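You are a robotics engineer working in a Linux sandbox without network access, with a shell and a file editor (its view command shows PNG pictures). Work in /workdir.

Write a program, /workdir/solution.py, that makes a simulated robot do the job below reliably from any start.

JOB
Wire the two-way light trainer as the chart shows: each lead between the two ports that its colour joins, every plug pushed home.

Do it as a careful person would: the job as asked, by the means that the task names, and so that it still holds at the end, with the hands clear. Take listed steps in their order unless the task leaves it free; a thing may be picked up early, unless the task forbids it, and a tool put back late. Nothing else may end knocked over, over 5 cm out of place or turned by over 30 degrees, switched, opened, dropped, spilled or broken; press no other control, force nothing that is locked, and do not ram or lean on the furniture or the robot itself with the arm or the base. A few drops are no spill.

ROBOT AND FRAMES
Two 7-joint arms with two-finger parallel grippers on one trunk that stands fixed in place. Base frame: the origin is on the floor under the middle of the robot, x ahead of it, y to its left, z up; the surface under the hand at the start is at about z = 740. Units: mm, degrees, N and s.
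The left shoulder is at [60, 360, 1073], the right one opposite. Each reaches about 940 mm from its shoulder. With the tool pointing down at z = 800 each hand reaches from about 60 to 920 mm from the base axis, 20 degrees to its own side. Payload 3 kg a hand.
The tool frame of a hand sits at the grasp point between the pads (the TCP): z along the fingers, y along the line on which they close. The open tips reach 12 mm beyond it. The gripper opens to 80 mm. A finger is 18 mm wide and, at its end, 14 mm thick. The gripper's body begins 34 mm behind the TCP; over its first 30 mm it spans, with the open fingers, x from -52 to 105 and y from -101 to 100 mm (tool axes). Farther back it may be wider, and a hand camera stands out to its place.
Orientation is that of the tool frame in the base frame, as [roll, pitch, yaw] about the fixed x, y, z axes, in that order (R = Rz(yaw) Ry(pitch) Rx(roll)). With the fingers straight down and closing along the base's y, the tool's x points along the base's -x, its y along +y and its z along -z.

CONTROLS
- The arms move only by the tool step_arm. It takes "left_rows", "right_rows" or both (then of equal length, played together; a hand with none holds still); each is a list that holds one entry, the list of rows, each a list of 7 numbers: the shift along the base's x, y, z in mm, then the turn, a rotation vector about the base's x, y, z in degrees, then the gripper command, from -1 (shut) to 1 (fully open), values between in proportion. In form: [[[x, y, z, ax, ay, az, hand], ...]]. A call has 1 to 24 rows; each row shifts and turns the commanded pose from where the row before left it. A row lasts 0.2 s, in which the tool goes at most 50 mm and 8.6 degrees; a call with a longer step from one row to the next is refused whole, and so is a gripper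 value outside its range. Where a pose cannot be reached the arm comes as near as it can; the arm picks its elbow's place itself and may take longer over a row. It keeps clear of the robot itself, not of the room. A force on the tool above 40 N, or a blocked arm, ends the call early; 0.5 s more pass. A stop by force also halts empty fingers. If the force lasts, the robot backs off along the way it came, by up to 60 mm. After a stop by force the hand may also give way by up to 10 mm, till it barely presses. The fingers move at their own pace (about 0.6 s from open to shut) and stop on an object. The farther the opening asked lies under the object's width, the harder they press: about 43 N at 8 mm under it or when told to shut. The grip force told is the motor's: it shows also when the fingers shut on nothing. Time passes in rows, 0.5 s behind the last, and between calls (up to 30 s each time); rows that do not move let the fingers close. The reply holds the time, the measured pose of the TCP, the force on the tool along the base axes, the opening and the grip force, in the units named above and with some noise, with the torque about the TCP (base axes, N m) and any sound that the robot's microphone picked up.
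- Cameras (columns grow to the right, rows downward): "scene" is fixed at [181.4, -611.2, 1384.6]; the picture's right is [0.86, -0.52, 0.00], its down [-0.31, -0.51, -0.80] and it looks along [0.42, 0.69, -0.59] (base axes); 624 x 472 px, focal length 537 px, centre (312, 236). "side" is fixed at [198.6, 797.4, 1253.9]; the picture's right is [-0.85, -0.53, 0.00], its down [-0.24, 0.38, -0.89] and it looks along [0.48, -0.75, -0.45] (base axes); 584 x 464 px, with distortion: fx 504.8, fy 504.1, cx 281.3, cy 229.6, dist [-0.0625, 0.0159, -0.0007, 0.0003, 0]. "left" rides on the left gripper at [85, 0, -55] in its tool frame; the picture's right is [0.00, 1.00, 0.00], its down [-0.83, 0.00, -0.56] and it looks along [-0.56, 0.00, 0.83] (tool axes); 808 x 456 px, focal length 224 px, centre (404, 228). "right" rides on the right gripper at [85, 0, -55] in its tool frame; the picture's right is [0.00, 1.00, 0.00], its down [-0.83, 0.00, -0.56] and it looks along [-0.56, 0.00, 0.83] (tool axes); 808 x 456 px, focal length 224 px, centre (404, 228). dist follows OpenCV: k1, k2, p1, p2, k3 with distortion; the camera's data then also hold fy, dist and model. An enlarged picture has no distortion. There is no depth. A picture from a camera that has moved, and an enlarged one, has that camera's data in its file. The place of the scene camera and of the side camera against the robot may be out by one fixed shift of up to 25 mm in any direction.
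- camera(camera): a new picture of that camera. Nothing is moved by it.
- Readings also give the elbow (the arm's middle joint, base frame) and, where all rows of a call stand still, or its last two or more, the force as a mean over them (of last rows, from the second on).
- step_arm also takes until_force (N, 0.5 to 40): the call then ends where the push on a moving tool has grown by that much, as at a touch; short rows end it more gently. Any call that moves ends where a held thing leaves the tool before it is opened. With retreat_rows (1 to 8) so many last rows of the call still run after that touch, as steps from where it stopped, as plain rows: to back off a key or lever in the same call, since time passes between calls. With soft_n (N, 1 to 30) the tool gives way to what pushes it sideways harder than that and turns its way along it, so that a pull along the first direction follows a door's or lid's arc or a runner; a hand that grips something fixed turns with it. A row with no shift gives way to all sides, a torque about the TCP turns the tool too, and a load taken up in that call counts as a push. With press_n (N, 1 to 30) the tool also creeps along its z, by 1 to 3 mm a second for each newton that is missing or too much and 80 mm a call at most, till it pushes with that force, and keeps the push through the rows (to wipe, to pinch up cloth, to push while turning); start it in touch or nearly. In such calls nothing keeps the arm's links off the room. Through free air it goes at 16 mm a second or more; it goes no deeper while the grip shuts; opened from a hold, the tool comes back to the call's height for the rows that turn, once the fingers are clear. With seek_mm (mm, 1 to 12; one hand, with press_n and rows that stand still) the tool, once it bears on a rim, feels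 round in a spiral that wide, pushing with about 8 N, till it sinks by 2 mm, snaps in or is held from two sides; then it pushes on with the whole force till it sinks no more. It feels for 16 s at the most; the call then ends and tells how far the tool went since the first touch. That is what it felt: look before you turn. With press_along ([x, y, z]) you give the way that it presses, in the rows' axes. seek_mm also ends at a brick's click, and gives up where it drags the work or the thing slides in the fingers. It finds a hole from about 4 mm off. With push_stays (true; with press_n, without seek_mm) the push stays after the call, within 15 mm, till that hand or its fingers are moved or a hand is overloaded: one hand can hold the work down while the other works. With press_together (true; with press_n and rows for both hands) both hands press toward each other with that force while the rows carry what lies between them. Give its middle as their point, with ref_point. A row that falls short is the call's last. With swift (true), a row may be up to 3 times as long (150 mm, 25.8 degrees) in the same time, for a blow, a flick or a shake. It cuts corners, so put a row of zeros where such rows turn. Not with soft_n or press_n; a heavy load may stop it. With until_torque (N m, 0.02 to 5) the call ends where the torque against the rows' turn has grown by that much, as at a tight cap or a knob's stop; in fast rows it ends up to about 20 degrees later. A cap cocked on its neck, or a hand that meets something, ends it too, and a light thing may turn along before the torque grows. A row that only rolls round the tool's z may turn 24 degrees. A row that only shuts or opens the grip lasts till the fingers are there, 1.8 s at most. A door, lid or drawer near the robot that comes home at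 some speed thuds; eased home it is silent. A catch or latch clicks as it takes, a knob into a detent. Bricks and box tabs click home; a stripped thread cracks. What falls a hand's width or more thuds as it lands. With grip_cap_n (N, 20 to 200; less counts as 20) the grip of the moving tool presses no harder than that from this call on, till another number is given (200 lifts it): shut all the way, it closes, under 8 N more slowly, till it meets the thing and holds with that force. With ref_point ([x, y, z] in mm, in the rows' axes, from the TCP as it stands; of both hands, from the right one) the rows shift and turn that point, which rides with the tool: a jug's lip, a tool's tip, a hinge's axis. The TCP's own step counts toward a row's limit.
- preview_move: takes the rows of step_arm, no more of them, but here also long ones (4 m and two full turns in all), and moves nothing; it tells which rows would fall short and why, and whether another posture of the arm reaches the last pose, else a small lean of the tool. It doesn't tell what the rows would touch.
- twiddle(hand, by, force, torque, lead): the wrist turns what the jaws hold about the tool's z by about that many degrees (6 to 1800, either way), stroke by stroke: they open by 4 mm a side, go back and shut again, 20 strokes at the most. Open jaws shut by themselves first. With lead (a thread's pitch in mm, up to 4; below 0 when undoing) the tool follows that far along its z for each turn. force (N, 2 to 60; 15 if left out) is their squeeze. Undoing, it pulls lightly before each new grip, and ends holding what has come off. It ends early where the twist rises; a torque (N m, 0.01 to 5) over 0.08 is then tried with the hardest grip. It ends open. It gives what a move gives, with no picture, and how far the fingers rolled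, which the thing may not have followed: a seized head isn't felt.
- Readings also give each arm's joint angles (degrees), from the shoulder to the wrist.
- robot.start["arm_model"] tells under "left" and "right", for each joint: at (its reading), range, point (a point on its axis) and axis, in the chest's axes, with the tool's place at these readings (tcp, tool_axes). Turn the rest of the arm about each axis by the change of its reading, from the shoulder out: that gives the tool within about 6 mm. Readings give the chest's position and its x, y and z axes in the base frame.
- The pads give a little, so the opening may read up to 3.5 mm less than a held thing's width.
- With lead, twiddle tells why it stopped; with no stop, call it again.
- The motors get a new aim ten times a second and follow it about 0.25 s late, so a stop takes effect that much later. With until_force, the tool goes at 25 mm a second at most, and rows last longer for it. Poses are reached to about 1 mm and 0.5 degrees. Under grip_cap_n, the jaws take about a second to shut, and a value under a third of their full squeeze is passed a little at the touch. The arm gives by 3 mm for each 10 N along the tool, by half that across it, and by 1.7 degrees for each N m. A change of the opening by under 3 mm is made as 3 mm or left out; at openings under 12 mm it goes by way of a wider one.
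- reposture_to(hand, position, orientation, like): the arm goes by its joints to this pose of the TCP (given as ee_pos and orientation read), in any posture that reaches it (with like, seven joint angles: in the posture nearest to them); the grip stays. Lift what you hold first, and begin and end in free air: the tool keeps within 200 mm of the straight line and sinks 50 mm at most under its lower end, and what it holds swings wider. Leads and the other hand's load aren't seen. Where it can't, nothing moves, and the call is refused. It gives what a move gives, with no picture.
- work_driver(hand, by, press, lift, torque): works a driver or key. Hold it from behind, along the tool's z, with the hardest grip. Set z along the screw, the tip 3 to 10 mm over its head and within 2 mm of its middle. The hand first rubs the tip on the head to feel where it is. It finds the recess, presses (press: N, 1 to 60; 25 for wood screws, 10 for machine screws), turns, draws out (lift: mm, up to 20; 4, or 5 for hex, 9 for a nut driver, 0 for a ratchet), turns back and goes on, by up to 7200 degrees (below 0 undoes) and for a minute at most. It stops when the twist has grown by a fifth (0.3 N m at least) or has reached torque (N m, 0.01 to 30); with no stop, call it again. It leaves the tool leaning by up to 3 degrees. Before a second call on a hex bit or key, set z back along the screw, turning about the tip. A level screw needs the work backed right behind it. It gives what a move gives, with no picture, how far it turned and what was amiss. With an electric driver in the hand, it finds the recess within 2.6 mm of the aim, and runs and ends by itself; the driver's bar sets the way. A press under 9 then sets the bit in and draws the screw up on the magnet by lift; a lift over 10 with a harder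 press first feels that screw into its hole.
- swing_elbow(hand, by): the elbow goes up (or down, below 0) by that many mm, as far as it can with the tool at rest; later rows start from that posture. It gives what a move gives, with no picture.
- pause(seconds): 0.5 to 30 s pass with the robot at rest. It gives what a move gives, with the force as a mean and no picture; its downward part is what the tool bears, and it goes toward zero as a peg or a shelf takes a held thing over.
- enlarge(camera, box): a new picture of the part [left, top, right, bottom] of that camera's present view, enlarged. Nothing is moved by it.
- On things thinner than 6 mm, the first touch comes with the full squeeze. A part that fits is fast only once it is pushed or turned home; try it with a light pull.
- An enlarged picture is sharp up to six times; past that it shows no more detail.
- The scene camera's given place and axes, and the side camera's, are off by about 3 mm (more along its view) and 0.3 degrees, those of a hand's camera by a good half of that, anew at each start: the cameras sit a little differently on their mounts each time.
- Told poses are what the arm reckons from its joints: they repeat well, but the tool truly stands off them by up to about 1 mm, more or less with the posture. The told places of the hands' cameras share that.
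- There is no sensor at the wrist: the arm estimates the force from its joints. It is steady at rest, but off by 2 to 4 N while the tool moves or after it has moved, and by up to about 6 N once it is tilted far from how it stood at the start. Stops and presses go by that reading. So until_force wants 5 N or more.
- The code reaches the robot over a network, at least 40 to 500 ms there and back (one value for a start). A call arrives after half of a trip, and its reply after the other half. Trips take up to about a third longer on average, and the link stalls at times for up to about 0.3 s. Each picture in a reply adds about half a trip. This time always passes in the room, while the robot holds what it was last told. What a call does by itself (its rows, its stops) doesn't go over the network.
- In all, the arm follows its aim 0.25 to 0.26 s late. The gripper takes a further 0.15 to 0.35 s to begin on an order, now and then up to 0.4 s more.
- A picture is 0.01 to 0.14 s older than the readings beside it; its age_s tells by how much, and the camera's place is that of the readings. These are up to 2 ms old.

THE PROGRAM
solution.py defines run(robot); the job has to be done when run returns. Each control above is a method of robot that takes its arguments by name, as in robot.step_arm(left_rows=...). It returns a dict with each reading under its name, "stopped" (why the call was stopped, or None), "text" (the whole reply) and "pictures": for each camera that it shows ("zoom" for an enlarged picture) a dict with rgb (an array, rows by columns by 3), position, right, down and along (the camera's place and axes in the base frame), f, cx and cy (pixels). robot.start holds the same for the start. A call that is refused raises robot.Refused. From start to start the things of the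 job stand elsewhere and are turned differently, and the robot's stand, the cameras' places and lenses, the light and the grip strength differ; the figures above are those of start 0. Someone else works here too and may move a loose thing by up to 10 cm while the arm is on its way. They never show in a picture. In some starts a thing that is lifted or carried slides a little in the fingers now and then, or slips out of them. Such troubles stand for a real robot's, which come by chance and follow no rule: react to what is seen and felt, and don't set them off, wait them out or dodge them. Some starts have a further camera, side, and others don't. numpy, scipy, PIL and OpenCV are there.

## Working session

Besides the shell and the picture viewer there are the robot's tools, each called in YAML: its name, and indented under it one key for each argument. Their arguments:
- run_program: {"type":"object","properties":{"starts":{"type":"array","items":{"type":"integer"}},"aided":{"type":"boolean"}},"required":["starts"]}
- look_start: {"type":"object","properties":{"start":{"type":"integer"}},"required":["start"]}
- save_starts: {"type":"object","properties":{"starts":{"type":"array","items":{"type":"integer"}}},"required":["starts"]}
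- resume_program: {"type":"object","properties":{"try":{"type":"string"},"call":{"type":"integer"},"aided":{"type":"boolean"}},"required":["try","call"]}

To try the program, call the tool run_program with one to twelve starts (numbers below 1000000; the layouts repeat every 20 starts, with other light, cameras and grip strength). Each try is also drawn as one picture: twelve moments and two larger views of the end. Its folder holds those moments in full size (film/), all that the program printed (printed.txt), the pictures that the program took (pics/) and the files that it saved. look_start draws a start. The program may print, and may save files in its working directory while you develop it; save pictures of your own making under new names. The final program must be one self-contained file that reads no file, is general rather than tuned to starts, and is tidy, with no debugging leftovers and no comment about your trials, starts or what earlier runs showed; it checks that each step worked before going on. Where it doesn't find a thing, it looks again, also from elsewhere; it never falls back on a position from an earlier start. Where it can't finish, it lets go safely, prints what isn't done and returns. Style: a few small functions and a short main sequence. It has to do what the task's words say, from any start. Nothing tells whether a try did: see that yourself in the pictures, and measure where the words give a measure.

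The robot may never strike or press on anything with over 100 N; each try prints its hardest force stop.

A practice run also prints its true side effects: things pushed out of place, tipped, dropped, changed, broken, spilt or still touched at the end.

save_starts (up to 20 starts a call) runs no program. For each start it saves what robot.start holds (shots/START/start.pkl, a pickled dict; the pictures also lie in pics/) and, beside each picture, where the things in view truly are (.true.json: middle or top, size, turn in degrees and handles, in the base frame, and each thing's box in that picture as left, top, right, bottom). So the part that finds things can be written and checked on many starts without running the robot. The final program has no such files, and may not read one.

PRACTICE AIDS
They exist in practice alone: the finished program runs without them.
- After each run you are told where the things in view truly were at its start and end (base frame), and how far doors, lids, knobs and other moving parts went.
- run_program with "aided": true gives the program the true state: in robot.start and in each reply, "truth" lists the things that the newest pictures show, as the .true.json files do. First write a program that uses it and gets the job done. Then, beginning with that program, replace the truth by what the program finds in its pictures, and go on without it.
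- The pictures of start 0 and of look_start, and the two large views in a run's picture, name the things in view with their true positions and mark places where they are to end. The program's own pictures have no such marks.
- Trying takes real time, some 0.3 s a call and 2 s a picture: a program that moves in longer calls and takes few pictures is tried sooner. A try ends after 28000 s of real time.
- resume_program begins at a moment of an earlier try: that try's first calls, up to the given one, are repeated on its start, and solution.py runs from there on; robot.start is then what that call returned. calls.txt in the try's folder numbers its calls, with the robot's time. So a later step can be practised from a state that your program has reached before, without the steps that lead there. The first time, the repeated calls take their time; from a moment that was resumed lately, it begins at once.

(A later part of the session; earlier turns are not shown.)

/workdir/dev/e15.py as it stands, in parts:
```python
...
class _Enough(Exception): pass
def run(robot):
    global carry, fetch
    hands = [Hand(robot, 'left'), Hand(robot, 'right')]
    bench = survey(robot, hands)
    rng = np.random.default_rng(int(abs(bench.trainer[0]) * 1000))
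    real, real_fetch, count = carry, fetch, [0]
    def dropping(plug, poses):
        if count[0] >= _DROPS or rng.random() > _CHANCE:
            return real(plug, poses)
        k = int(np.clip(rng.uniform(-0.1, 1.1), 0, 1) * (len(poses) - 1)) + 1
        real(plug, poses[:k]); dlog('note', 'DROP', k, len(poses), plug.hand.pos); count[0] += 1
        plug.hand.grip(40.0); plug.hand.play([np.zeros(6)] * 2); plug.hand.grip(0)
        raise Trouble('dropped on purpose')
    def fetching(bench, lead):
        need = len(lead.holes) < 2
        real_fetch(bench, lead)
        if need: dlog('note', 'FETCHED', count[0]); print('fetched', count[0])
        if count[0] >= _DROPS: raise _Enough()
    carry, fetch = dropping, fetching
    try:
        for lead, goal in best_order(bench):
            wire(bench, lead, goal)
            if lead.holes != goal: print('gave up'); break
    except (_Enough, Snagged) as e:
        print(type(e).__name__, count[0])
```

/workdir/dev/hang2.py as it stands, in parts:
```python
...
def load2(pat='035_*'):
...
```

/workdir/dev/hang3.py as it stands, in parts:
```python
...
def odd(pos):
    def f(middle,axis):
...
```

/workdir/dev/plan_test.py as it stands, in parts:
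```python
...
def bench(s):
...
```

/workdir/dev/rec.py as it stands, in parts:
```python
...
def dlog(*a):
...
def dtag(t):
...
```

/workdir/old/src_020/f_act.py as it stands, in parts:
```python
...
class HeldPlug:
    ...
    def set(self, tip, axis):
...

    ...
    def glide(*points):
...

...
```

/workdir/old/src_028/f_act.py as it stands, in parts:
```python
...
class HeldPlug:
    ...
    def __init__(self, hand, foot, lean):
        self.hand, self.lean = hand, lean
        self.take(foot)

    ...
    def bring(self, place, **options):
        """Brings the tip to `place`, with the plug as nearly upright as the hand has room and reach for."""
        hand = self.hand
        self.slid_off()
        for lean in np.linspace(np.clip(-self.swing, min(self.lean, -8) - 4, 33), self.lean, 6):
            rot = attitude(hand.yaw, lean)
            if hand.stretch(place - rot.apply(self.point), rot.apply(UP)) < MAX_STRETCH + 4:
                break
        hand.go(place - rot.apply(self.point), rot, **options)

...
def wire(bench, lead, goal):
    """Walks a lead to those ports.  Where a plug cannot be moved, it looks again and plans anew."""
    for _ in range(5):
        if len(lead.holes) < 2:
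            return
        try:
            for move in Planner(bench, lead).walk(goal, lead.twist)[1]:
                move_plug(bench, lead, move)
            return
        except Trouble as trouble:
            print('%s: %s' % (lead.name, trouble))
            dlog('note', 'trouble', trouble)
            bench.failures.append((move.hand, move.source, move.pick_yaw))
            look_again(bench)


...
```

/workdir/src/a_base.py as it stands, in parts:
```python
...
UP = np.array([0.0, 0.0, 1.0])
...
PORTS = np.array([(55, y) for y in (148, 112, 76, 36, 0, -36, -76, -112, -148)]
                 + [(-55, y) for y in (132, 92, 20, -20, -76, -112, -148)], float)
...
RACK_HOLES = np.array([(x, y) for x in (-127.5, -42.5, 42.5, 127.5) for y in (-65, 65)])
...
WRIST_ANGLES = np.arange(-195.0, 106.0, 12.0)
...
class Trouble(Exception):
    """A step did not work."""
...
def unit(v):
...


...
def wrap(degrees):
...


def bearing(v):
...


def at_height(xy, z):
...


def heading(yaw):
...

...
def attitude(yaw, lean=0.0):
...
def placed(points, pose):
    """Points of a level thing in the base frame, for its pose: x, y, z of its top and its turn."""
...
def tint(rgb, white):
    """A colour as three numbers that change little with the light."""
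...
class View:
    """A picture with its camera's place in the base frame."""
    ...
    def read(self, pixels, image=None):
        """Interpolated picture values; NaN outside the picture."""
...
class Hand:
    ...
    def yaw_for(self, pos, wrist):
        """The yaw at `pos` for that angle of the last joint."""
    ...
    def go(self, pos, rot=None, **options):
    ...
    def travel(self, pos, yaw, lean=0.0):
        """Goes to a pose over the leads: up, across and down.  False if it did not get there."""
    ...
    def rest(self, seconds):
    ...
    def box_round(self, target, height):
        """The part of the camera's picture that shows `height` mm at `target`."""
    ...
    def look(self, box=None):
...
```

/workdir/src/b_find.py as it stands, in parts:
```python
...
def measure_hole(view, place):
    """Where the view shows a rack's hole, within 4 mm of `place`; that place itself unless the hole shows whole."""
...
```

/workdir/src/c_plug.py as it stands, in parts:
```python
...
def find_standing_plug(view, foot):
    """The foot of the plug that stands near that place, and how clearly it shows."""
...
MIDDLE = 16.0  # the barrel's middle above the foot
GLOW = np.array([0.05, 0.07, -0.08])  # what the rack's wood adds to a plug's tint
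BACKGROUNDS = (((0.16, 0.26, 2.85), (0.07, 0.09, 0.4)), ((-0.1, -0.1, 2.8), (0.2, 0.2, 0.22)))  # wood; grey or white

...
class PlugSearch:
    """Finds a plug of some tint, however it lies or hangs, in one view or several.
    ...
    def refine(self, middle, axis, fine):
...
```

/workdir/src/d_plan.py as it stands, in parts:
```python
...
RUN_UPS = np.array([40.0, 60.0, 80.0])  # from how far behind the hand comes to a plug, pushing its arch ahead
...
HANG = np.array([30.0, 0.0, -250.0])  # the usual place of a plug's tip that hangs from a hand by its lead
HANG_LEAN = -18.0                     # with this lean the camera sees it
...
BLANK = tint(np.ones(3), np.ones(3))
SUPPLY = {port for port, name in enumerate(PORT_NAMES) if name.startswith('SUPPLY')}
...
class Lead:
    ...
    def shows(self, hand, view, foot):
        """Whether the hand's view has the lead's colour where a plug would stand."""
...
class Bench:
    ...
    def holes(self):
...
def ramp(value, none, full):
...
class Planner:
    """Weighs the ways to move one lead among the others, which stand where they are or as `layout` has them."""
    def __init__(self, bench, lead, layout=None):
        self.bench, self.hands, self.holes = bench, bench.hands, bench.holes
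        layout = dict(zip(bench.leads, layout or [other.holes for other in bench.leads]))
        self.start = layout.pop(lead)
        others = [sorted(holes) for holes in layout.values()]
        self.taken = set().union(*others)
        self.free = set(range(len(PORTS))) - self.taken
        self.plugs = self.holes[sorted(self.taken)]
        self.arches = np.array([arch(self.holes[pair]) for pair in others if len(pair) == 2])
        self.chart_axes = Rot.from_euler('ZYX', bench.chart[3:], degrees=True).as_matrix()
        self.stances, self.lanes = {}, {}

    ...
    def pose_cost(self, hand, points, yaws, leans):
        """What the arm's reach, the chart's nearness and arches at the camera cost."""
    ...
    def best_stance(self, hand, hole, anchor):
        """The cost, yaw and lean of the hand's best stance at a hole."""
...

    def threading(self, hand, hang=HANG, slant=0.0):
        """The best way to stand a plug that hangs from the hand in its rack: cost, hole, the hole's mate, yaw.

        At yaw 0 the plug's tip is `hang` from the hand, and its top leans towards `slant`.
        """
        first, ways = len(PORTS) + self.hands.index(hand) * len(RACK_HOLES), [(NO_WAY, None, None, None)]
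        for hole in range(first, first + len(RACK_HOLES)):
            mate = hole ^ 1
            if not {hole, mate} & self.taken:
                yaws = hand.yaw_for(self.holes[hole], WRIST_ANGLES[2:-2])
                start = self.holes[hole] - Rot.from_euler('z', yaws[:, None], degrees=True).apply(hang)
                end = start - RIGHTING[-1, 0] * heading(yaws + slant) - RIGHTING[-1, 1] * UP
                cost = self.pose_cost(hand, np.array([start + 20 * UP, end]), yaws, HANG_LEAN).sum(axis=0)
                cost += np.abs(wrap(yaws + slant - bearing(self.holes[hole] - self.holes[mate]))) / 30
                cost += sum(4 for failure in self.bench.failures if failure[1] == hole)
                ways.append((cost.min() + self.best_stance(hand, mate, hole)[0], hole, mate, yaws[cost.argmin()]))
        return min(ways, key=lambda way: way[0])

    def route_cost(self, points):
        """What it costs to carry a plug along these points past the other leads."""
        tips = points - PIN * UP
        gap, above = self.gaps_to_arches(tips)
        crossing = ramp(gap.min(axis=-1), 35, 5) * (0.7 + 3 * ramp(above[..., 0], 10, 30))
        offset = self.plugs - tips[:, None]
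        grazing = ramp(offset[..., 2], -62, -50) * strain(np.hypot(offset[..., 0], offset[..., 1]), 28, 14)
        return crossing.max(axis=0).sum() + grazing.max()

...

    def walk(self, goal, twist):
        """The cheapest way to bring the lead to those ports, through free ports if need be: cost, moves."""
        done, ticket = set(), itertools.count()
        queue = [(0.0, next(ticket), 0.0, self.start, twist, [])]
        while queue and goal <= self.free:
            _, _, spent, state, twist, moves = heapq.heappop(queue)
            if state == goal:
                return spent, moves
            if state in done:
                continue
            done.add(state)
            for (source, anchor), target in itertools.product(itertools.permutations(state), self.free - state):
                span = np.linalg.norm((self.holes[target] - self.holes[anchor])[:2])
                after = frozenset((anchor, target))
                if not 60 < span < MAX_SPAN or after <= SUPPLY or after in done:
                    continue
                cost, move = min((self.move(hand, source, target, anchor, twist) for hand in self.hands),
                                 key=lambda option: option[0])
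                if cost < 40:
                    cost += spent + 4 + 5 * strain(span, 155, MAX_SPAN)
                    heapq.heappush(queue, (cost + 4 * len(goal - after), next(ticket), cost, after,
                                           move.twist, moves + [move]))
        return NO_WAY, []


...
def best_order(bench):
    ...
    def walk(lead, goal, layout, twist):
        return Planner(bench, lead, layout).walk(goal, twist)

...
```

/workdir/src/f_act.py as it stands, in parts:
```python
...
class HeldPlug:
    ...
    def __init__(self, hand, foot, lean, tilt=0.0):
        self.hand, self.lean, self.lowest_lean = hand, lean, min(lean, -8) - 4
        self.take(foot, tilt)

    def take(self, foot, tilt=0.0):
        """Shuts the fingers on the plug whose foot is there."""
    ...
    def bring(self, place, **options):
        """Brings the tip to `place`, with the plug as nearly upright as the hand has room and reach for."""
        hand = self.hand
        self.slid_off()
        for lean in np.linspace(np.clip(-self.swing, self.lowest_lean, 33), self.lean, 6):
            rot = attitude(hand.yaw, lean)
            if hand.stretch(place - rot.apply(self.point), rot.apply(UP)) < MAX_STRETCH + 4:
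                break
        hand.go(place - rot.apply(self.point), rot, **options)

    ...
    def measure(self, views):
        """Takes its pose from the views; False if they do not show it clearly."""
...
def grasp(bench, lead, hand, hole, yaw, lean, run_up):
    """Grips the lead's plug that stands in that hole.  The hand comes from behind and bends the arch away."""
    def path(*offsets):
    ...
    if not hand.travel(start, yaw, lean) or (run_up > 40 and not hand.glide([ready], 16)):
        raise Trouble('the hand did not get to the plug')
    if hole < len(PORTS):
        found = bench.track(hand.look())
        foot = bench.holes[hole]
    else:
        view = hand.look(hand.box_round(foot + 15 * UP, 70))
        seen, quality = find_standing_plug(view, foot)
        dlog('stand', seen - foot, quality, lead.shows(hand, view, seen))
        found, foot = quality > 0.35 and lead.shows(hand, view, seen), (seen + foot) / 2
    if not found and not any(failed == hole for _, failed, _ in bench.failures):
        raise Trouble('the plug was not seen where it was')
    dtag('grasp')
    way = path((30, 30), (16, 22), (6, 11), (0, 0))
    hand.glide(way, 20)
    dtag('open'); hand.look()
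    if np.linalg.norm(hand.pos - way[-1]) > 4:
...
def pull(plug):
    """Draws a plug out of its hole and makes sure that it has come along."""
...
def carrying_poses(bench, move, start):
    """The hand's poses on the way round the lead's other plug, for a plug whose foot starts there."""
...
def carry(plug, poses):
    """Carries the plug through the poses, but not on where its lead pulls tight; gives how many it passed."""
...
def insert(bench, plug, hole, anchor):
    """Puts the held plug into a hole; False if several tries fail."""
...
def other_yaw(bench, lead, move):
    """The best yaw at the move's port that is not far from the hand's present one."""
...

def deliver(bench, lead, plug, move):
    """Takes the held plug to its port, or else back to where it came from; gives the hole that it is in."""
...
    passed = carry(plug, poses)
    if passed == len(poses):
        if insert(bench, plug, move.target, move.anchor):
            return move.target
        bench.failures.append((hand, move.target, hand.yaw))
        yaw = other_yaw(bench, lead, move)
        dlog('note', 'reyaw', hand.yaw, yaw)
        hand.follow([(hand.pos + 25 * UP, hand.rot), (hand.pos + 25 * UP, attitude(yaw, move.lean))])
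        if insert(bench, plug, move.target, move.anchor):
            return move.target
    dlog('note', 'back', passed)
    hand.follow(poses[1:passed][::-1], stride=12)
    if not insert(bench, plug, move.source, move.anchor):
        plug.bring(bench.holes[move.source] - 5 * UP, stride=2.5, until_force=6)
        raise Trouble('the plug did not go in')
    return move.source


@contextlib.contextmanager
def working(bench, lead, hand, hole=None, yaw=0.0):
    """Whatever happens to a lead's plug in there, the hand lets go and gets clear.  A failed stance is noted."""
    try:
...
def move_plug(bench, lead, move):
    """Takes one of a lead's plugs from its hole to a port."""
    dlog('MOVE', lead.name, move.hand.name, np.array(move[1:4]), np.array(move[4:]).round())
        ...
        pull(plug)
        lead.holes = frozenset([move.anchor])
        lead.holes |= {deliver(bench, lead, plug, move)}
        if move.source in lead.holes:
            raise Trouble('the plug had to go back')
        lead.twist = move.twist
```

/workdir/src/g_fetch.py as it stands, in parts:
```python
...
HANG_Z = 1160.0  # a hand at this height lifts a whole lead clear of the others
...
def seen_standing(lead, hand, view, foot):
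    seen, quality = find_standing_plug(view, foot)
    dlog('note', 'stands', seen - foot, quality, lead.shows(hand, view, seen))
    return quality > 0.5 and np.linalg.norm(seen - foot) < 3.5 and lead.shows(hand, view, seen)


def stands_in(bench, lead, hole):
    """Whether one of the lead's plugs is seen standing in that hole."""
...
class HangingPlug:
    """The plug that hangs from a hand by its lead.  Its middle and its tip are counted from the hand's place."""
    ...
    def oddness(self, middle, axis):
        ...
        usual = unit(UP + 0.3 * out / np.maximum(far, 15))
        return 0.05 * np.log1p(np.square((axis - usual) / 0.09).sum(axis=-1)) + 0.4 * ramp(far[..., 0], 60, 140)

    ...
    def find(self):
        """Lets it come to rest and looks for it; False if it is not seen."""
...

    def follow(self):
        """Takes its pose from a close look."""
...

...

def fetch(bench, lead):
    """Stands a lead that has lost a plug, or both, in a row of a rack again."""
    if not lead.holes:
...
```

run_program:
  starts: [0,1,12,5,3,9]
  aided: true

```text
start 0: the program ran to its end; ended at 260 s after 157 calls; force stops 0; side effects: black lead a is still touched; picture: runs/037_start0/film.png
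truly, at the start (base frame, mm): red lead middle [524.0, 354.0, 850.0]; red plug middle [524.0, 419.0, 773.0], turned -90.0 degrees; red plug middle [524.0, 289.0, 773.0], turned -90.0 degrees; green lead middle [609.0, 354.0, 850.0]; green plug middle [609.0, 419.0, 773.0], turned -90.0 degrees; green plug middle [609.0, 289.0, 773.0], turned -90.0 degrees; black lead middle [694.0, 354.0, 850.0]; black plug middle [694.0, 419.0, 773.0], turned -90.0 degrees; black plug middle [694.0, 289.0, 773.0], turned -90.0 degrees; brown lead middle [779.0, 354.0, 850.0]; brown plug middle [779.0, 419.0, 773.0], turned -90.0 degrees; brown plug middle [779.0, 289.0, 773.0], turned -90.0 degrees; blue lead middle [524.0, -246.0, 850.0]; blue plug middle [524.0, -181.0, 773.0], turned -90.0 degrees; blue plug middle [524.0, -311.0, 773.0], turned -90.0 degrees; orange lead middle [609.0, -246.0, 850.0]
truly, at the end (base frame, mm): red lead middle [524.0, 354.0, 850.0]; red plug middle [524.0, 419.0, 773.0], turned -90.0 degrees; red plug middle [524.0, 289.0, 773.0], turned -90.0 degrees; green lead middle [609.0, 353.0, 850.0]; green plug middle [609.0, 419.0, 773.0], turned -90.0 degrees; green plug middle [609.0, 289.0, 773.0], turned -90.0 degrees; black lead middle [694.0, 302.0, 951.0]; black plug middle [692.0, 333.0, 1011.0], turned -85.0 degrees; black plug middle [694.0, 314.0, 810.0], turned -89.0 degrees; brown lead middle [778.0, 348.0, 850.0]; brown plug middle [779.0, 419.0, 773.0], turned -90.0 degrees; brown plug middle [779.0, 288.0, 773.0], turned -90.0 degrees; blue lead middle [524.0, -246.0, 850.0]; blue plug middle [524.0, -181.0, 773.0], turned -90.0 degrees; blue plug middle [524.0, -311.0, 773.0], turned -90.0 degrees; orange lead middle [609.0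, -246.0, 850.0]
black A 18/3; black B 18/3; black C 0/29; black A 18/3; black B 18/3; black C 18/3;

start 1: the program ran to its end; ended at 292 s after 159 calls; force stops 0; side effects: black lead b is still touched; picture: runs/037_start1/film.png
truly, at the start (base frame, mm): red lead middle [424.0, 154.0, 850.0]; red plug middle [424.0, 219.0, 773.0], turned -90.0 degrees; red plug middle [424.0, 89.0, 773.0], turned -90.0 degrees; green lead middle [509.0, 154.0, 850.0]; green plug middle [509.0, 219.0, 773.0], turned -90.0 degrees; green plug middle [509.0, 89.0, 773.0], turned -90.0 degrees; black lead middle [594.0, 154.0, 850.0]; black plug middle [594.0, 219.0, 773.0], turned -90.0 degrees; black plug middle [594.0, 89.0, 773.0], turned -90.0 degrees; brown lead middle [679.0, 154.0, 850.0]; brown plug middle [679.0, 219.0, 773.0], turned -90.0 degrees; brown plug middle [679.0, 89.0, 773.0], turned -90.0 degrees; blue lead middle [424.0, -446.0, 850.0]; blue plug middle [424.0, -381.0, 773.0], turned -90.0 degrees; blue plug middle [424.0, -511.0, 773.0], turned -90.0 degrees; orange lead middle [509.0, -446.0, 850.0]
truly, at the end (base frame, mm): red lead middle [424.0, 154.0, 850.0]; red plug middle [424.0, 219.0, 773.0], turned -90.0 degrees; red plug middle [424.0, 89.0, 773.0], turned -90.0 degrees; green lead middle [520.0, 160.0, 847.0]; green plug middle [509.0, 220.0, 773.0], turned -81.0 degrees; green plug middle [510.0, 88.0, 773.0], turned -94.0 degrees; black lead middle [595.0, 106.0, 966.0]; black plug middle [599.0, 125.0, 824.0], turned 89.0 degrees; black plug middle [587.0, 149.0, 1046.0], turned 124.0 degrees; brown lead middle [679.0, 154.0, 850.0]; brown plug middle [679.0, 219.0, 773.0], turned -90.0 degrees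; brown plug middle [679.0, 89.0, 773.0], turned -90.0 degrees; blue lead middle [424.0, -446.0, 850.0]; blue plug middle [424.0, -381.0, 773.0], turned -90.0 degrees; blue plug middle [424.0, -511.0, 773.0], turned -90.0 degrees; orange lead middle [509.0, -446.0, 850.0]
black A -0/32; black B -0/31; black C 0/29; black A -0/32; black B -0/28; black C -0/31;

start 12: the program ran to its end; ended at 288 s after 157 calls; force stops 0; side effects: red lead a is still touched; picture: runs/037_start12/film.png
truly, at the start (base frame, mm): red lead middle [624.0, 254.0, 850.0]; red plug middle [624.0, 319.0, 773.0], turned -90.0 degrees; red plug middle [624.0, 189.0, 773.0], turned -90.0 degrees; green lead middle [709.0, 254.0, 850.0]; green plug middle [709.0, 319.0, 773.0], turned -90.0 degrees; green plug middle [709.0, 189.0, 773.0], turned -90.0 degrees; black lead middle [794.0, 254.0, 850.0]; black plug middle [794.0, 319.0, 773.0], turned -90.0 degrees; black plug middle [794.0, 189.0, 773.0], turned -90.0 degrees; brown lead middle [879.0, 254.0, 850.0]; brown plug middle [879.0, 319.0, 773.0], turned -90.0 degrees; brown plug middle [879.0, 189.0, 773.0], turned -90.0 degrees; blue lead middle [624.0, -346.0, 850.0]; blue plug middle [624.0, -281.0, 773.0], turned -90.0 degrees; blue plug middle [624.0, -411.0, 773.0], turned -90.0 degrees; orange lead middle [709.0, -346.0, 850.0]
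truly, at the end (base frame, mm): red lead middle [623.0, 201.0, 950.0]; red plug middle [620.0, 229.0, 1007.0], turned -79.0 degrees; red plug middle [624.0, 213.0, 810.0], turned -91.0 degrees; green lead middle [705.0, 248.0, 848.0]; green plug middle [709.0, 320.0, 773.0], turned -90.0 degrees; green plug middle [709.0, 188.0, 773.0], turned -88.0 degrees; black lead middle [794.0, 254.0, 850.0]; black plug middle [794.0, 319.0, 773.0], turned -90.0 degrees; black plug middle [794.0, 189.0, 773.0], turned -90.0 degrees; brown lead middle [879.0, 254.0, 850.0]; brown plug middle [879.0, 319.0, 773.0], turned -90.0 degrees; brown plug middle [879.0, 189.0, 773.0], turned -90.0 degrees; blue lead middle [624.0, -346.0, 850.0]; blue plug middle [624.0, -281.0, 773.0], turned -90.0 degrees; blue plug middle [624.0, -411.0, 773.0], turned -90.0 degrees; orange lead middle [709.0, -346.0, 850.0]
red A 18/3; red B 18/3; red C 18/3; red A 18/3; red B 18/2; red C 18/3;

start 5: the program ran to its end; ended at 262 s after 157 calls; force stops 0; side effects: red lead a is still touched; picture: runs/037_start5/film.png
truly, at the start (base frame, mm): red lead middle [574.0, 204.0, 850.0]; red plug middle [574.0, 269.0, 773.0], turned -90.0 degrees; red plug middle [574.0, 139.0, 773.0], turned -90.0 degrees; green lead middle [659.0, 204.0, 850.0]; green plug middle [659.0, 269.0, 773.0], turned -90.0 degrees; green plug middle [659.0, 139.0, 773.0], turned -90.0 degrees; black lead middle [744.0, 204.0, 850.0]; black plug middle [744.0, 269.0, 773.0], turned -90.0 degrees; black plug middle [744.0, 139.0, 773.0], turned -90.0 degrees; brown lead middle [829.0, 204.0, 850.0]; brown plug middle [829.0, 269.0, 773.0], turned -90.0 degrees; brown plug middle [829.0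, 139.0, 773.0], turned -90.0 degrees; blue lead middle [574.0, -396.0, 850.0]; blue plug middle [574.0, -331.0, 773.0], turned -90.0 degrees; blue plug middle [574.0, -461.0, 773.0], turned -90.0 degrees; orange lead middle [659.0, -396.0, 850.0]
truly, at the end (base frame, mm): red lead middle [575.0, 151.0, 948.0]; red plug middle [572.0, 186.0, 992.0], turned -5.0 degrees; red plug middle [576.0, 162.0, 809.0], turned -97.0 degrees; green lead middle [657.0, 197.0, 849.0]; green plug middle [659.0, 269.0, 773.0], turned -90.0 degrees; green plug middle [659.0, 138.0, 773.0], turned -90.0 degrees; black lead middle [744.0, 204.0, 850.0]; black plug middle [744.0, 269.0, 773.0], turned -90.0 degrees; black plug middle [744.0, 139.0, 773.0], turned -90.0 degrees; brown lead middle [829.0, 204.0, 850.0]; brown plug middle [829.0, 269.0, 773.0], turned -90.0 degrees; brown plug middle [829.0, 139.0, 773.0], turned -90.0 degrees; blue lead middle [574.0, -396.0, 850.0]; blue plug middle [574.0, -331.0, 773.0], turned -90.0 degrees; blue plug middle [574.0, -461.0, 773.0], turned -90.0 degrees; orange lead middle [659.0, -396.0, 850.0]
red A 18/3; red B 18/2; red C 18/3; red A 18/3; red B 18/3; red C 18/3;

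start 3: the program ran to its end; ended at 276 s after 159 calls; force stops 0; side effects: green lead b is still touched; picture: runs/037_start3/film.png
truly, at the start (base frame, mm): red lead middle [574.0, 254.0, 850.0]; red plug middle [574.0, 319.0, 773.0], turned -90.0 degrees; red plug middle [574.0, 189.0, 773.0], turned -90.0 degrees; green lead middle [659.0, 254.0, 850.0]; green plug middle [659.0, 319.0, 773.0], turned -90.0 degrees; green plug middle [659.0, 189.0, 773.0], turned -90.0 degrees; black lead middle [744.0, 254.0, 850.0]; black plug middle [744.0, 319.0, 773.0], turned -90.0 degrees; black plug middle [744.0, 189.0, 773.0], turned -90.0 degrees; brown lead middle [829.0, 254.0, 850.0]; brown plug middle [829.0, 319.0, 773.0], turned -90.0 degrees; brown plug middle [829.0, 189.0, 773.0], turned -90.0 degrees; blue lead middle [574.0, -346.0, 850.0]; blue plug middle [574.0, -281.0, 773.0], turned -90.0 degrees; blue plug middle [574.0, -411.0, 773.0], turned -90.0 degrees; orange lead middle [659.0, -346.0, 850.0]
truly, at the end (base frame, mm): red lead middle [584.0, 259.0, 848.0]; red plug middle [574.0, 320.0, 773.0], turned -81.0 degrees; red plug middle [574.0, 188.0, 773.0], turned -95.0 degrees; green lead middle [659.0, 200.0, 949.0]; green plug middle [660.0, 213.0, 809.0], turned 89.0 degrees; green plug middle [658.0, 236.0, 1003.0], turned 104.0 degrees; black lead middle [744.0, 254.0, 850.0]; black plug middle [744.0, 319.0, 773.0], turned -90.0 degrees; black plug middle [744.0, 189.0, 773.0], turned -89.0 degrees; brown lead middle [829.0, 254.0, 850.0]; brown plug middle [829.0, 319.0, 773.0], turned -90.0 degrees; brown plug middle [829.0, 189.0, 773.0], turned -90.0 degrees; blue lead middle [574.0, -346.0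, 850.0]; blue plug middle [574.0, -281.0, 773.0], turned -90.0 degrees; blue plug middle [574.0, -411.0, 773.0], turned -90.0 degrees; orange lead middle [659.0, -346.0, 850.0]
green A 18/3; green B 18/2; green C 18/3; green A 18/3; green B 18/3; green C 18/3;

start 9: the program ran to its end; ended at 280 s after 159 calls; force stops 0; side effects: black lead b is still touched; picture: runs/037_start9/film.png
truly, at the start (base frame, mm): red lead middle [474.0, 354.0, 850.0]; red plug middle [474.0, 419.0, 773.0], turned -90.0 degrees; red plug middle [474.0, 289.0, 773.0], turned -90.0 degrees; green lead middle [559.0, 354.0, 850.0]; green plug middle [559.0, 419.0, 773.0], turned -90.0 degrees; green plug middle [559.0, 289.0, 773.0], turned -90.0 degrees; black lead middle [644.0, 354.0, 850.0]; black plug middle [644.0, 419.0, 773.0], turned -90.0 degrees; black plug middle [644.0, 289.0, 773.0], turned -90.0 degrees; brown lead middle [729.0, 354.0, 850.0]; brown plug middle [729.0, 419.0, 773.0], turned -90.0 degrees; brown plug middle [729.0, 289.0, 773.0], turned -90.0 degrees; blue lead middle [474.0, -246.0, 850.0]; blue plug middle [474.0, -181.0, 773.0], turned -90.0 degrees; blue plug middle [474.0, -311.0, 773.0], turned -90.0 degrees; orange lead middle [559.0, -246.0, 850.0]
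truly, at the end (base frame, mm): red lead middle [474.0, 354.0, 850.0]; red plug middle [474.0, 419.0, 773.0], turned -90.0 degrees; red plug middle [474.0, 289.0, 773.0], turned -90.0 degrees; green lead middle [564.0, 361.0, 848.0]; green plug middle [559.0, 420.0, 773.0], turned -87.0 degrees; green plug middle [559.0, 289.0, 773.0], turned -89.0 degrees; black lead middle [645.0, 408.0, 950.0]; black plug middle [642.0, 396.0, 810.0], turned -96.0 degrees; black plug middle [646.0, 379.0, 1007.0], turned -78.0 degrees; brown lead middle [729.0, 354.0, 850.0]; brown plug middle [729.0, 419.0, 773.0], turned -90.0 degrees; brown plug middle [729.0, 289.0, 773.0], turned -90.0 degrees; blue lead middle [474.0, -246.0, 850.0]; blue plug middle [474.0, -181.0, 773.0], turned -90.0 degrees; blue plug middle [474.0, -311.0, 773.0], turned -90.0 degrees; orange lead middle [559.0, -246.0, 850.0]
black A 18/3; black B 18/3; black C 18/3; black A 18/3; black B 18/2; black C 18/3;
```

```bash
cd /workdir; for s in 0 1 3 5 9 12; do echo == $s; grep -h "path\|Error\|hangs" runs/037_start$s/log.txt | sed 's/note //; s/  */ /g' | cut -c1-120; done
```

```text
== 0
[38 78.9] hangs 0.93 [ 2.11 -20.32 -251.33] 17.81 2.85
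[41 86.8] hangs 1.16 [ 2.17 -20.56 -251.85] 16.77 3.45
[62 119.7] path A 15 0/19 3/2 5/4 12/5 13/4 18/3 18/0 18/3
[78 142.1] path B 16 0/20 3/1 7/1 13/1 18/3
[98 172.8] path C 16 -1/19 -0/1 -1/19 -1/11 -0/22 -0/17 0/29
[120 203.8] path A 15 0/20 3/2 6/4 12/5 13/4 18/3 18/0 18/3
[136 226.2] path B 15 0/20 3/0 6/0 13/0 18/3
[156 256.8] path C 16 -1/19 4/6 6/2 7/8 12/2 12/5 18/3
== 1
[40 91.7] hangs 0.86 [ 15.2 -20.22 -271.65] 19.63 -5.05
[43 100.7] hangs 1.03 [ 9.46 -20. -278.3 ] 17.06 2.21
[64 136.7] path A 6 -7/16 -7/14 -1/12 -0/18 0/19 -0/27 -0/28 -0/32
[80 161.0] path B 4 -8/16 -7/13 -2/14 0/21 -0/31
[100 194.3] path C 2 -11/16 -6/13 -7/17 0/13 -1/18 -0/18 0/29
[122 228.7] path A 2 -7/16 -7/13 -1/13 -0/18 0/20 0/26 -1/29 -0/32
[138 253.3] path B 4 -12/16 -10/13 -5/14 0/15 -0/28
[158 287.7] path C 6 -10/16 -7/13 -7/18 0/13 -0/18 0/20 -0/31
== 3
[40 87.3] hangs 1.20 [ 8.87 -28.87 -243.83] 16.07 11.99
[43 95.3] hangs 1.27 [ -1.24 -26.02 -244.01] 16.75 12.05
[64 130.2] path A 17 0/20 3/1 4/6 11/4 11/5 18/2 18/2 18/3
[80 153.6] path B 17 0/20 4/2 4/2 13/2 18/2
[100 185.3] path C 17 0/20 4/7 7/2 6/10 12/1 12/5 18/3
[122 217.2] path A 17 0/19 3/0 5/6 12/4 12/5 18/3 18/1 18/3
[138 240.8] path B 17 0/20 4/1 4/1 13/1 18/3
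[158 272.3] path C 17 0/20 2/7 6/3 6/10 12/1 12/5 18/3
== 5
[38 78.6] hangs 1.09 [ -20.51 -14.14 -234.99] 16.60 -70.46
[41 88.4] hangs 0.99 [ 8.15 -23.84 -235.13] 16.51 -72.78
[62 121.6] path A 16 0/20 4/0 5/6 12/4 12/5 18/3 18/1 18/3
[78 144.4] path B 16 0/20 4/1 4/1 14/1 18/2
[98 175.1] path C 16 0/20 5/7 8/3 8/8 13/1 14/4 18/3
[120 205.8] path A 16 0/21 4/1 7/5 12/5 14/4 18/3 18/0 18/3
[136 228.3] path B 16 0/20 5/0 5/0 14/1 18/3
[156 259.0] path C 16 0/20 4/7 7/3 7/9 13/1 13/4 18/3
== 9
[40 86.4] hangs 1.17 [ -3.96 21.89 -245.95] 16.10 1.14
[43 94.7] hangs 1.20 [ -4.24 21.81 -246.1 ] 16.79 0.52
[64 129.9] path A 16 0/19 3/2 5/5 12/5 13/4 18/3 18/0 18/3
[80 154.1] path B 16 0/21 3/1 8/1 13/1 18/3
[100 186.9] path C 16 0/19 3/7 6/3 6/10 12/1 12/5 18/3
[122 219.6] path A 17 -1/19 2/1 5/6 10/4 11/5 18/3 18/3 18/3
[138 243.7] path B 17 0/20 2/2 5/2 12/2 18/2
[158 276.4] path C 16 0/20 3/7 7/3 6/9 12/2 12/5 18/3
== 12
[38 86.4] hangs 1.23 [ 3.43 -20.05 -245.93] 16.78 3.23
[41 94.8] hangs 1.16 [ 3.73 -19.66 -245.84] 16.79 3.08
[62 131.3] path A 16 0/20 3/2 5/5 13/4 13/4 18/3 18/1 18/3
[78 156.3] path B 16 0/19 4/1 7/1 13/1 18/3
[98 190.0] path C 16 0/20 3/6 7/3 6/9 12/2 12/5 18/3
[120 224.8] path A 16 0/19 3/2 5/5 11/5 12/5 18/3 18/0 18/3
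[136 249.8] path B 17 -1/19 3/1 6/2 12/1 18/2
[156 284.3] path C 16 0/19 4/7 7/4 6/10 12/2 12/5 18/3
```

```bash
cd /workdir && export OMP_NUM_THREADS=1 && cat > tmp/t.py <<'E'
import sys; sys.path.insert(0,'/workdir/dev')
from hang2 import *
D=load2('037_*'); out={True:[],False:[]}
for s in D:
    if s['tag']!='right' or not s['T']: continue
    v=View(s['pic'],s['mount']); H=np.concatenate([placed(RACK_HOLES,r) for r in s['racks']]); h=H[np.linalg.norm((H-s['T']['centre'])[:,:2],axis=1).argmin()]
    if s['i']%3 and s['T']['centre'][2]>774: continue
    seen,q=find_standing_plug(v,h); out[s['T']['centre'][2]<774].append((q,np.linalg.norm(seen-h),s['T']['centre'][2]-773))
print(np.percentile(out[True],[0,10,50,90,100],axis=0).T); a=np.array(out[False]); print(a[(a[:,0]>.45)&(a[:,1]<5)].round(1).tolist(),len(a))
s=[s for s in D if s['run']=='037_start1' and s['tag']=='aim'][0]; im=s['pic']['rgb']; cv2.imwrite('tmp/a.jpg',im[:,:,::-1]); print(s['colour'],s['white'])
for y in range(300,456,20): print(y,im[y,300],tint(im[y-3:y+3,297:303].mean((0,1)),s['white']),end='; ')
E
python tmp/t.py
```

```text
[[0.67 0.69 0.72 0.74 0.75]
 [0.2  0.4  0.85 1.61 1.9 ]
 [0.   0.   0.   0.   0.  ]]
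[[0.7, 4.6, 6.0], [0.6, 4.6, 17.0], [0.6, 0.2, 17.0], [0.6, 2.6, 5.0], [0.5, 4.4, 18.0], [0.6, 5.0, 15.0], [0.7, 3.0, 15.0], [0.7, 1.7, 27.0], [0.7, 3.3, 5.0], [0.7, 2.4, 6.0], [0.7, 2.2, 6.0], [0.7, 4.6, 12.0], [0.7, 3.8, 5.0], [0.7, 4.4, 6.0], [0.7, 4.2, 6.0], [0.7, 2.8, 6.0], [0.7, 1.9, 4.0], [0.7, 1.4, 4.0], [0.7, 4.6, 11.0], [0.7, 3.5, 5.0], [0.7, 4.8, 6.0], [0.7, 4.4, 6.0]] 63
[0.04 0.03 2.05] [171.63 169.47 159.16]
300 [21 27 33] [-0.21 -0.23  2.14]; 320 [24 29 35] [-0.2  -0.24  2.17]; 340 [25 31 40] [-0.23 -0.26  2.25]; 360 [23 33 43] [-0.26 -0.28  2.29]; 380 [176 179 176] [-0.03 -0.05  3.09]; 400 [203 201 183] [-0.01  0.02  3.03]; 420 [205 202 187] [0.   0.02 3.12]; 440 [200 197 180] [0.   0.02 3.12]; 
```

View /workdir/tmp/a.jpg

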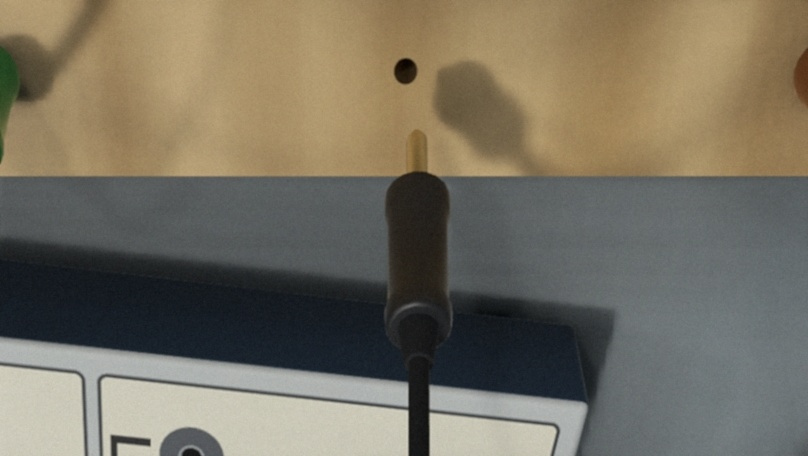

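```bash
cd /workdir && export OMP_NUM_THREADS=1 && python - <<'E'
p='src/c_plug.py'; s=open(p).read()
s=s.replace("BACKGROUNDS = (((0.16, 0.26, 2.85), (0.07, 0.09, 0.4)), ((-0.1, -0.1, 2.8), (0.2, 0.2, 0.22)))  # wood; grey or white",
"""BACKGROUNDS = (((0.16, 0.26, 2.85), (0.07, 0.09, 0.4)),     # the tint of wood, and its spread
               ((-0.1, -0.1, 2.8), (0.2, 0.2, 0.22)),       # the table and the trainer's face
               ((-0.25, -0.28, 2.2), (0.11, 0.11, 0.25)))   # the trainer's sides""")
open(p,'w').write(s)

p='src/d_plan.py'; s=open(p).read()
a=s.index("    def threading(self"); b=s.index("    def route_cost(self, points):")
s=s[:a]+'''    def hanging_stance(self, hand, hole, hang=HANG, slant=0.0):
        """The hand's possible yaws for lowering a plug that hangs from it into a rack's inner hole, and their costs.

        At yaw 0 the plug's tip is `hang` from the hand, and its top leans towards `slant`.
        """
        yaws = hand.yaw_for(self.holes[hole], WRIST_ANGLES[2:-2])
        start = self.holes[hole] - Rot.from_euler('z', yaws[:, None], degrees=True).apply(hang)
        poses = np.array([start + 20 * UP, start - 70 * heading(yaws + slant) - 28 * UP])
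        askew = wrap(yaws + slant - bearing(self.holes[hole] - self.holes[hole ^ 1]))
        return yaws, self.pose_cost(hand, poses, yaws, HANG_LEAN).sum(axis=0) + np.abs(askew) / 40

'''+s[b:]
s=s.replace("RIGHTING = np.array([(0, 0), (20, 0), (45, 4), (80, 14), (110, 28), (140, 49)])  # back and down: stands it up on its tip\n","")
s=s.replace('''    def walk(self, goal, twist):
        """The cheapest way to bring the lead to those ports, through free ports if need be: cost, moves."""''','''    def walk(self, start, goal, twist):
        """The cheapest way to bring the lead from two holes to two ports, through free ports if need be: cost, moves."""''')
s=s.replace("0.0, self.start, twist, [])]","0.0, start, twist, [])]").replace("        self.start = layout.pop(lead)\n        others = [sorted(holes) for holes in layout.values()]\n","        others = [sorted(holes) for other, holes in layout.items() if other is not lead]\n")
s=s.replace("return Planner(bench, lead, layout).walk(goal, twist)","return Planner(bench, lead, layout).walk(layout[bench.leads.index(lead)], goal, twist)")
open(p,'w').write(s)

p='src/f_act.py'; s=open(p).read()
a=s.index("def deliver("); b=s.index("@contextlib")
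s=s[:a]+'''def deliver(bench, lead, plug, move):
    """Takes the held plug to its port, or else back to where it came from."""
    hand, poses = plug.hand, carrying_poses(bench, move, bench.holes[move.source])
    lead.holes, plug.lean = frozenset([move.anchor]), move.lean
    passed = carry(plug, poses)
    home = passed == len(poses) and insert(bench, plug, move.target, move.anchor)
    if passed == len(poses) and not home:
        bench.failures.append((hand, move.target, hand.yaw))
        yaw = other_yaw(bench, lead, move)
        dlog('note', 'reyaw', hand.yaw, yaw)
        hand.follow([(hand.pos + 25 * UP, hand.rot), (hand.pos + 25 * UP, attitude(yaw, move.lean))])
        home = insert(bench, plug, move.target, move.anchor)
    if home:
        lead.holes, lead.twist = lead.holes | {move.target}, move.twist
        return
    dlog('note', 'back', passed)
    hand.follow(poses[1:passed][::-1], stride=12)
    lead.holes |= {move.source}
    if not insert(bench, plug, move.source, move.anchor):
        plug.bring(bench.holes[move.source] - 5 * UP, stride=2.5, until_force=6)
    raise Trouble('the plug had to go back')


'''+s[b:]
s=s.replace('''        lead.holes = frozenset([move.anchor])
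        lead.holes |= {deliver(bench, lead, plug, move)}
        if move.source in lead.holes:
            raise Trouble('the plug had to go back')
        lead.twist = move.twist
''','''        deliver(bench, lead, plug, move)
''')
s=s.replace("        self.hand, self.lean, self.lowest_lean = hand, lean, min(lean, -8) - 4\n        self.take(foot, tilt)","        self.hand, self.lean = hand, lean\n        self.take(foot, tilt)")
s=s.replace("np.clip(-self.swing, self.lowest_lean, 33)","np.clip(-self.swing, min(self.lean, -8) - 4, 33)")
open(p,'w').write(s)

p='src/h_job.py'; s=open(p).read()
s=s.replace('''            fetch(bench, lead)
            for move in Planner(bench, lead).walk(goal, lead.twist)[1]:''','''            if len(lead.holes) < 2:
                fetch(bench, lead, goal)
            for move in Planner(bench, lead).walk(lead.holes, goal, lead.twist)[1]:''')
open(p,'w').write(s)

p='src/g_fetch.py'; s=open(p).read()
s=s.replace("return quality > 0.5 and np.linalg.norm(seen - foot) < 3.5 and lead.shows(hand, view, seen)",
 "return quality > 0.45 and np.linalg.norm(seen - foot) < 4 and all(lead.shows(hand, view, seen - k * UP) for k in (0, 16))")
s=s.replace("quality, lead.shows(hand, view, seen))","quality, lead.shows(hand, view, seen), lead.shows(hand, view, seen - 16 * UP))")
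s=s.replace("return 0.05 * np.log1p","return 0.06 * np.log1p")
a=s.index("    def follow(self):")
s=s[:a]+'''    def measure(self):
        """Lets it come to rest and takes its pose from a close look."""
        self.hand.rest(3)
        search = self.search(self.middle - 10 * self.axis, 100)
        _, middle, axis = search.refine(self.hand.pos + self.middle, self.axis, False)
        _, middle, self.axis = search.refine(middle, axis, True)
        self.middle = middle - 2 * unit(middle - self.view.origin) - self.hand.pos  # blur makes it look slimmer

    def stand_in(self, hole, dither):
        """Sets its tip in the hole's mouth, draws it upright by its lead, and lets it sink in."""
        hand = self.hand
        hand.go(hole + 14 * UP + 6 * unit(self.axis * [1, 1, 0]) - self.tip, stride=5)
        self.measure()
        ahead, tilt = unit(self.axis * [1, 1, 0]), np.degrees(np.arccos(self.axis[2]))
        touch = measure_hole(self.view, hole) - self.tip + (0.5 + dither[0]) * ahead + dither[1] * UP
        dlog('note', 'aimed', self.tip, tilt)
        hand.go(touch + 6 * UP, stride=2)
        hand.rest(2)
        dtag('right')
        hand.go(touch - 4 * UP, stride=2)
        back = -(2.7 * tilt + 10) * ahead
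        hand.follow([(touch + back - more * ahead - down * UP, hand.rot) for more, down in RIGHTING], stride=3)


def thread(bench, lead, hand, hole):
    """Lifts the held lead clear, and lowers its other plug into a rack's inner hole; False if that keeps failing."""
    planner, plug, foot = Planner(bench, lead), HangingPlug(bench, lead, hand), bench.holes[hole]
    row, tried = (foot + bench.holes[hole ^ 1]) / 2, 0
    yaws, cost = planner.hanging_stance(hand, hole)
    dtag('dangle')
    hand.glide([at_height(hand.pos, HANG_Z)], 12)
    hand.travel(at_height(row, HANG_Z), yaws[cost.argmin()], HANG_LEAN)
    hang, slant = HANG, 0.0
    if plug.find():
        hang, slant = Rot.from_euler('z', -hand.yaw, degrees=True).apply(plug.tip), bearing(plug.axis) - hand.yaw
    yaws, cost = planner.hanging_stance(hand, hole, hang, slant)
    for dither in ((0, 0), (0, 0), (-1.5, -3), (1.5, 2), (0, 0)):
        dtag('hang')
        yaw = yaws[cost.argmin()]
        hand.go(hand.pos + max(foot[2] + 60 - hang[2] - hand.pos[2], 0) * UP, stride=8)
        hand.travel(row + 60 * UP - Rot.from_euler('z', yaw, degrees=True).apply(hang), yaw, HANG_LEAN)
        if plug.find():
            dtag('aim')
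            plug.stand_in(foot, dither)
            if seen_standing(lead, hand, hand.look(hand.box_round(foot + MIDDLE * UP, 110)), foot):
                return True
        cost = cost + 1.5 * ramp(np.abs(yaws - yaw), 50, 0)
    return False


def ways_back(bench, lead, goal):
    """For each free row of the racks: the cost of wiring the lead from there, and its first move."""
    planner = Planner(bench, lead)
    for hole in range(len(PORTS), len(bench.holes), 2):
        if not {hole, hole + 1} & planner.taken:
            cost, moves = planner.walk(frozenset((hole, hole + 1)), goal, 0.0)
            if moves:
                yield cost + planner.hanging_stance(moves[0].hand, moves[0].anchor)[1].min(), moves[0]


def fetch(bench, lead, goal):
    """Takes a lead by its standing plug, stands its fallen plug in a rack, and puts the held one in a port."""
    if not lead.holes:
        raise Trouble('both plugs are loose')
    (source,), planner = lead.holes, Planner(bench, lead)
    towards = min(set(range(len(bench.holes))) - {source}, key=lambda hole: np.linalg.norm(bench.holes[hole] - lead.lost))
    ways = list(ways_back(bench, lead, goal))
    if not ways:
        raise Trouble('there is no way back to the ports')
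    _, move = min(ways, key=lambda way: way[0] + planner.best_stance(way[1].hand, source, towards)[0])
    hand, anchor = move.hand, bench.holes[move.anchor]
    _, yaw, lean = planner.best_stance(hand, source, towards)
    dlog('MOVE', lead.name, hand.name, np.array([source, move.target, move.anchor]), np.array([yaw, *move[5:]]).round())
    with working(bench, lead, hand, source, yaw):
        plug = grasp(bench, lead, hand, source, yaw, lean, RUN_UPS[-1])
        pull(plug)
        lead.holes = frozenset()
        threaded = thread(bench, lead, hand, move.anchor)
        swing = wrap(bearing(bench.holes[move.source] - anchor) - bearing(hand.pos - anchor))
        down = move._replace(target=move.source, pick_yaw=hand.yaw, place_yaw=move.pick_yaw, swing=swing)
        carry(plug, carrying_poses(bench, down, hand.pos - 70 * UP))
        deliver(bench, lead, plug, move)
        if not threaded:
            raise Trouble('the fallen plug did not go into the rack')
'''
s=s.replace("row, tried = (foot + bench.holes[hole ^ 1]) / 2, 0","row = (foot + bench.holes[hole ^ 1]) / 2")
s=s.replace("SIDES = ","RIGHTING = ((0, 5), (5, 10), (5, 18), (20, 22), (5, 28))  # farther back and down, once a hanging plug is upright\nSIDES = ")
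open(p,'w').write(s)

p='dev/e15.py'; s=open(p).read()
a=s.index("    def fetching("); b=s.index("    carry, fetch =")
s=s[:a]+'''    def fetching(bench, lead, goal):
        busy.append(1)
        try: real_fetch(bench, lead, goal)
        finally: busy.pop()
        ok = [stands_in(bench, lead, h) for h in lead.holes]
        dlog('note', 'FETCHED', count[0], ok); print('fetched', count[0], ok)
        if count[0] >= _DROPS: raise _Enough()
    busy = []
'''+s[b:]
s=s.replace("if count[0] >= _DROPS or","if busy or count[0] >= _DROPS or")
open(p,'w').write(s)
E
grep -n "\.walk(\|\.start\b" dev/*.py | grep -v "robot.start\|r.start\|self.start = robot" | head; dev/build.sh dev/e15.py && python dev/fake.py
cat > tmp/t.py <<'E'
import sys; sys.path.insert(0,'/workdir/dev')
import hang3; from hang3 import *
hang3.W=.06; ims=[]
for s in [s for s in load2('037_*')+load2() if s['tag'] in('aim','hang','dangle') and s['col'] in('black','blue') and s['T']][::2]:
    v=View(s['pic'],s['mount']); pos=s['pos']; S=PlugSearch([v],s['white'],s['colour'],s['others'],odd(pos))
    ax=unit(UP+.3*unit((s['T']['centre']-pos)*[1,1,0])); f=S.refine(s['T']['centre']+5*ax+[1,1,-4],ax,False); sc,mid,ax=S.refine(*f[1:],True)
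    print(s['run'][9:],'%.2f %.0f'%(f[0],np.degrees(np.arccos(ax[2]))),(mid-5*ax-s['T']['centre']).round(),end='; ')
E
python tmp/t.py
```

```text
dev/e10.py:10:        move = Planner(bench, hands, lead).walk()[1][0]
dev/fake.py:4:for n in ast.walk(t):
dev/fake.py:10:print('undefined',{n.id for n in ast.walk(t) if isinstance(n,ast.Name) and n.id not in D})
dev/fake.py:11:A={n.attr for n in ast.walk(t) if isinstance(n,ast.Attribute) and isinstance(n.ctx,ast.Store)}|D
dev/fake.py:12:print('attrs',{n.attr for n in ast.walk(t) if isinstance(n,ast.Attribute) and isinstance(n.value,ast.Name) and n.value.id in('plug','hand','bench','lead','self','view','fit') and n.attr not in A})
dev/fake.py:13:U={n.id for n in ast.walk(t) if isinstance(n,ast.Name) and isinstance(n.ctx,ast.Load)}|{n.attr for n in ast.walk(t) if isinstance(n,ast.Attribute) and isinstance(n.ctx,ast.Load)}
dev/fake.py:14:print('unused',{n.name for n in ast.walk(t) if isinstance(n,(ast.FunctionDef,ast.ClassDef)) and n.name not in U and n.name[0]!='_'}|{x.id for n in t.body if isinstance(n,ast.Assign) for x in n.targets if isinstance(x,ast.Name) and x.id not in U})
dev/order.py:9:        try: M=Planner(b,hands,b.leads[i]).walk()
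dev/plan_test.py:24:        c,M=P.walk(goal,lead.twist); costs.append(c); lead.twist=M[-1].twist if M else 0
dev/why.py:11:  for m in P.walk():
built
undefined set()
attrs {'fun'}
unused set()
0 0.96 17 [ 0. -1. -1.]; 0 0.80 16 [ 1. -2. -4.]; 0 0.81 16 [ 1. -2. -3.]; 0 0.74 16 [ 1. -3. -3.]; 1 0.92 17 [-1. -2. -4.]; 1 0.73 17 [-1. -1. -4.]; 1 0.69 17 [-1. -0. -1.]; 1 0.71 19 [-1. -2. -5.]; 9 1.10 16 [-0.  2. -4.]; 9 0.94 16 [-0.  1. -1.]; 9 0.95 16 [-0.  2. -2.]; 9 0.92 16 [-1.  2. -2.]; 0 0.95 16 [-0. -3. -5.]; 0 0.89 16 [ 0. -2. -4.]; 1 0.80 13 [  1. -21. -52.]; 1 1.06 16 [-3. -3. -7.]; 1 0.96 17 [ -4.  -6. -13.]; 1 0.85 16 [-2. -2. -5.]; 1 -0.06 17 [ -1. -19. -50.]; 1 0.98 17 [ -3.  -6. -12.]; 1 0.98 16 [-2. -2. -4.]; 
```

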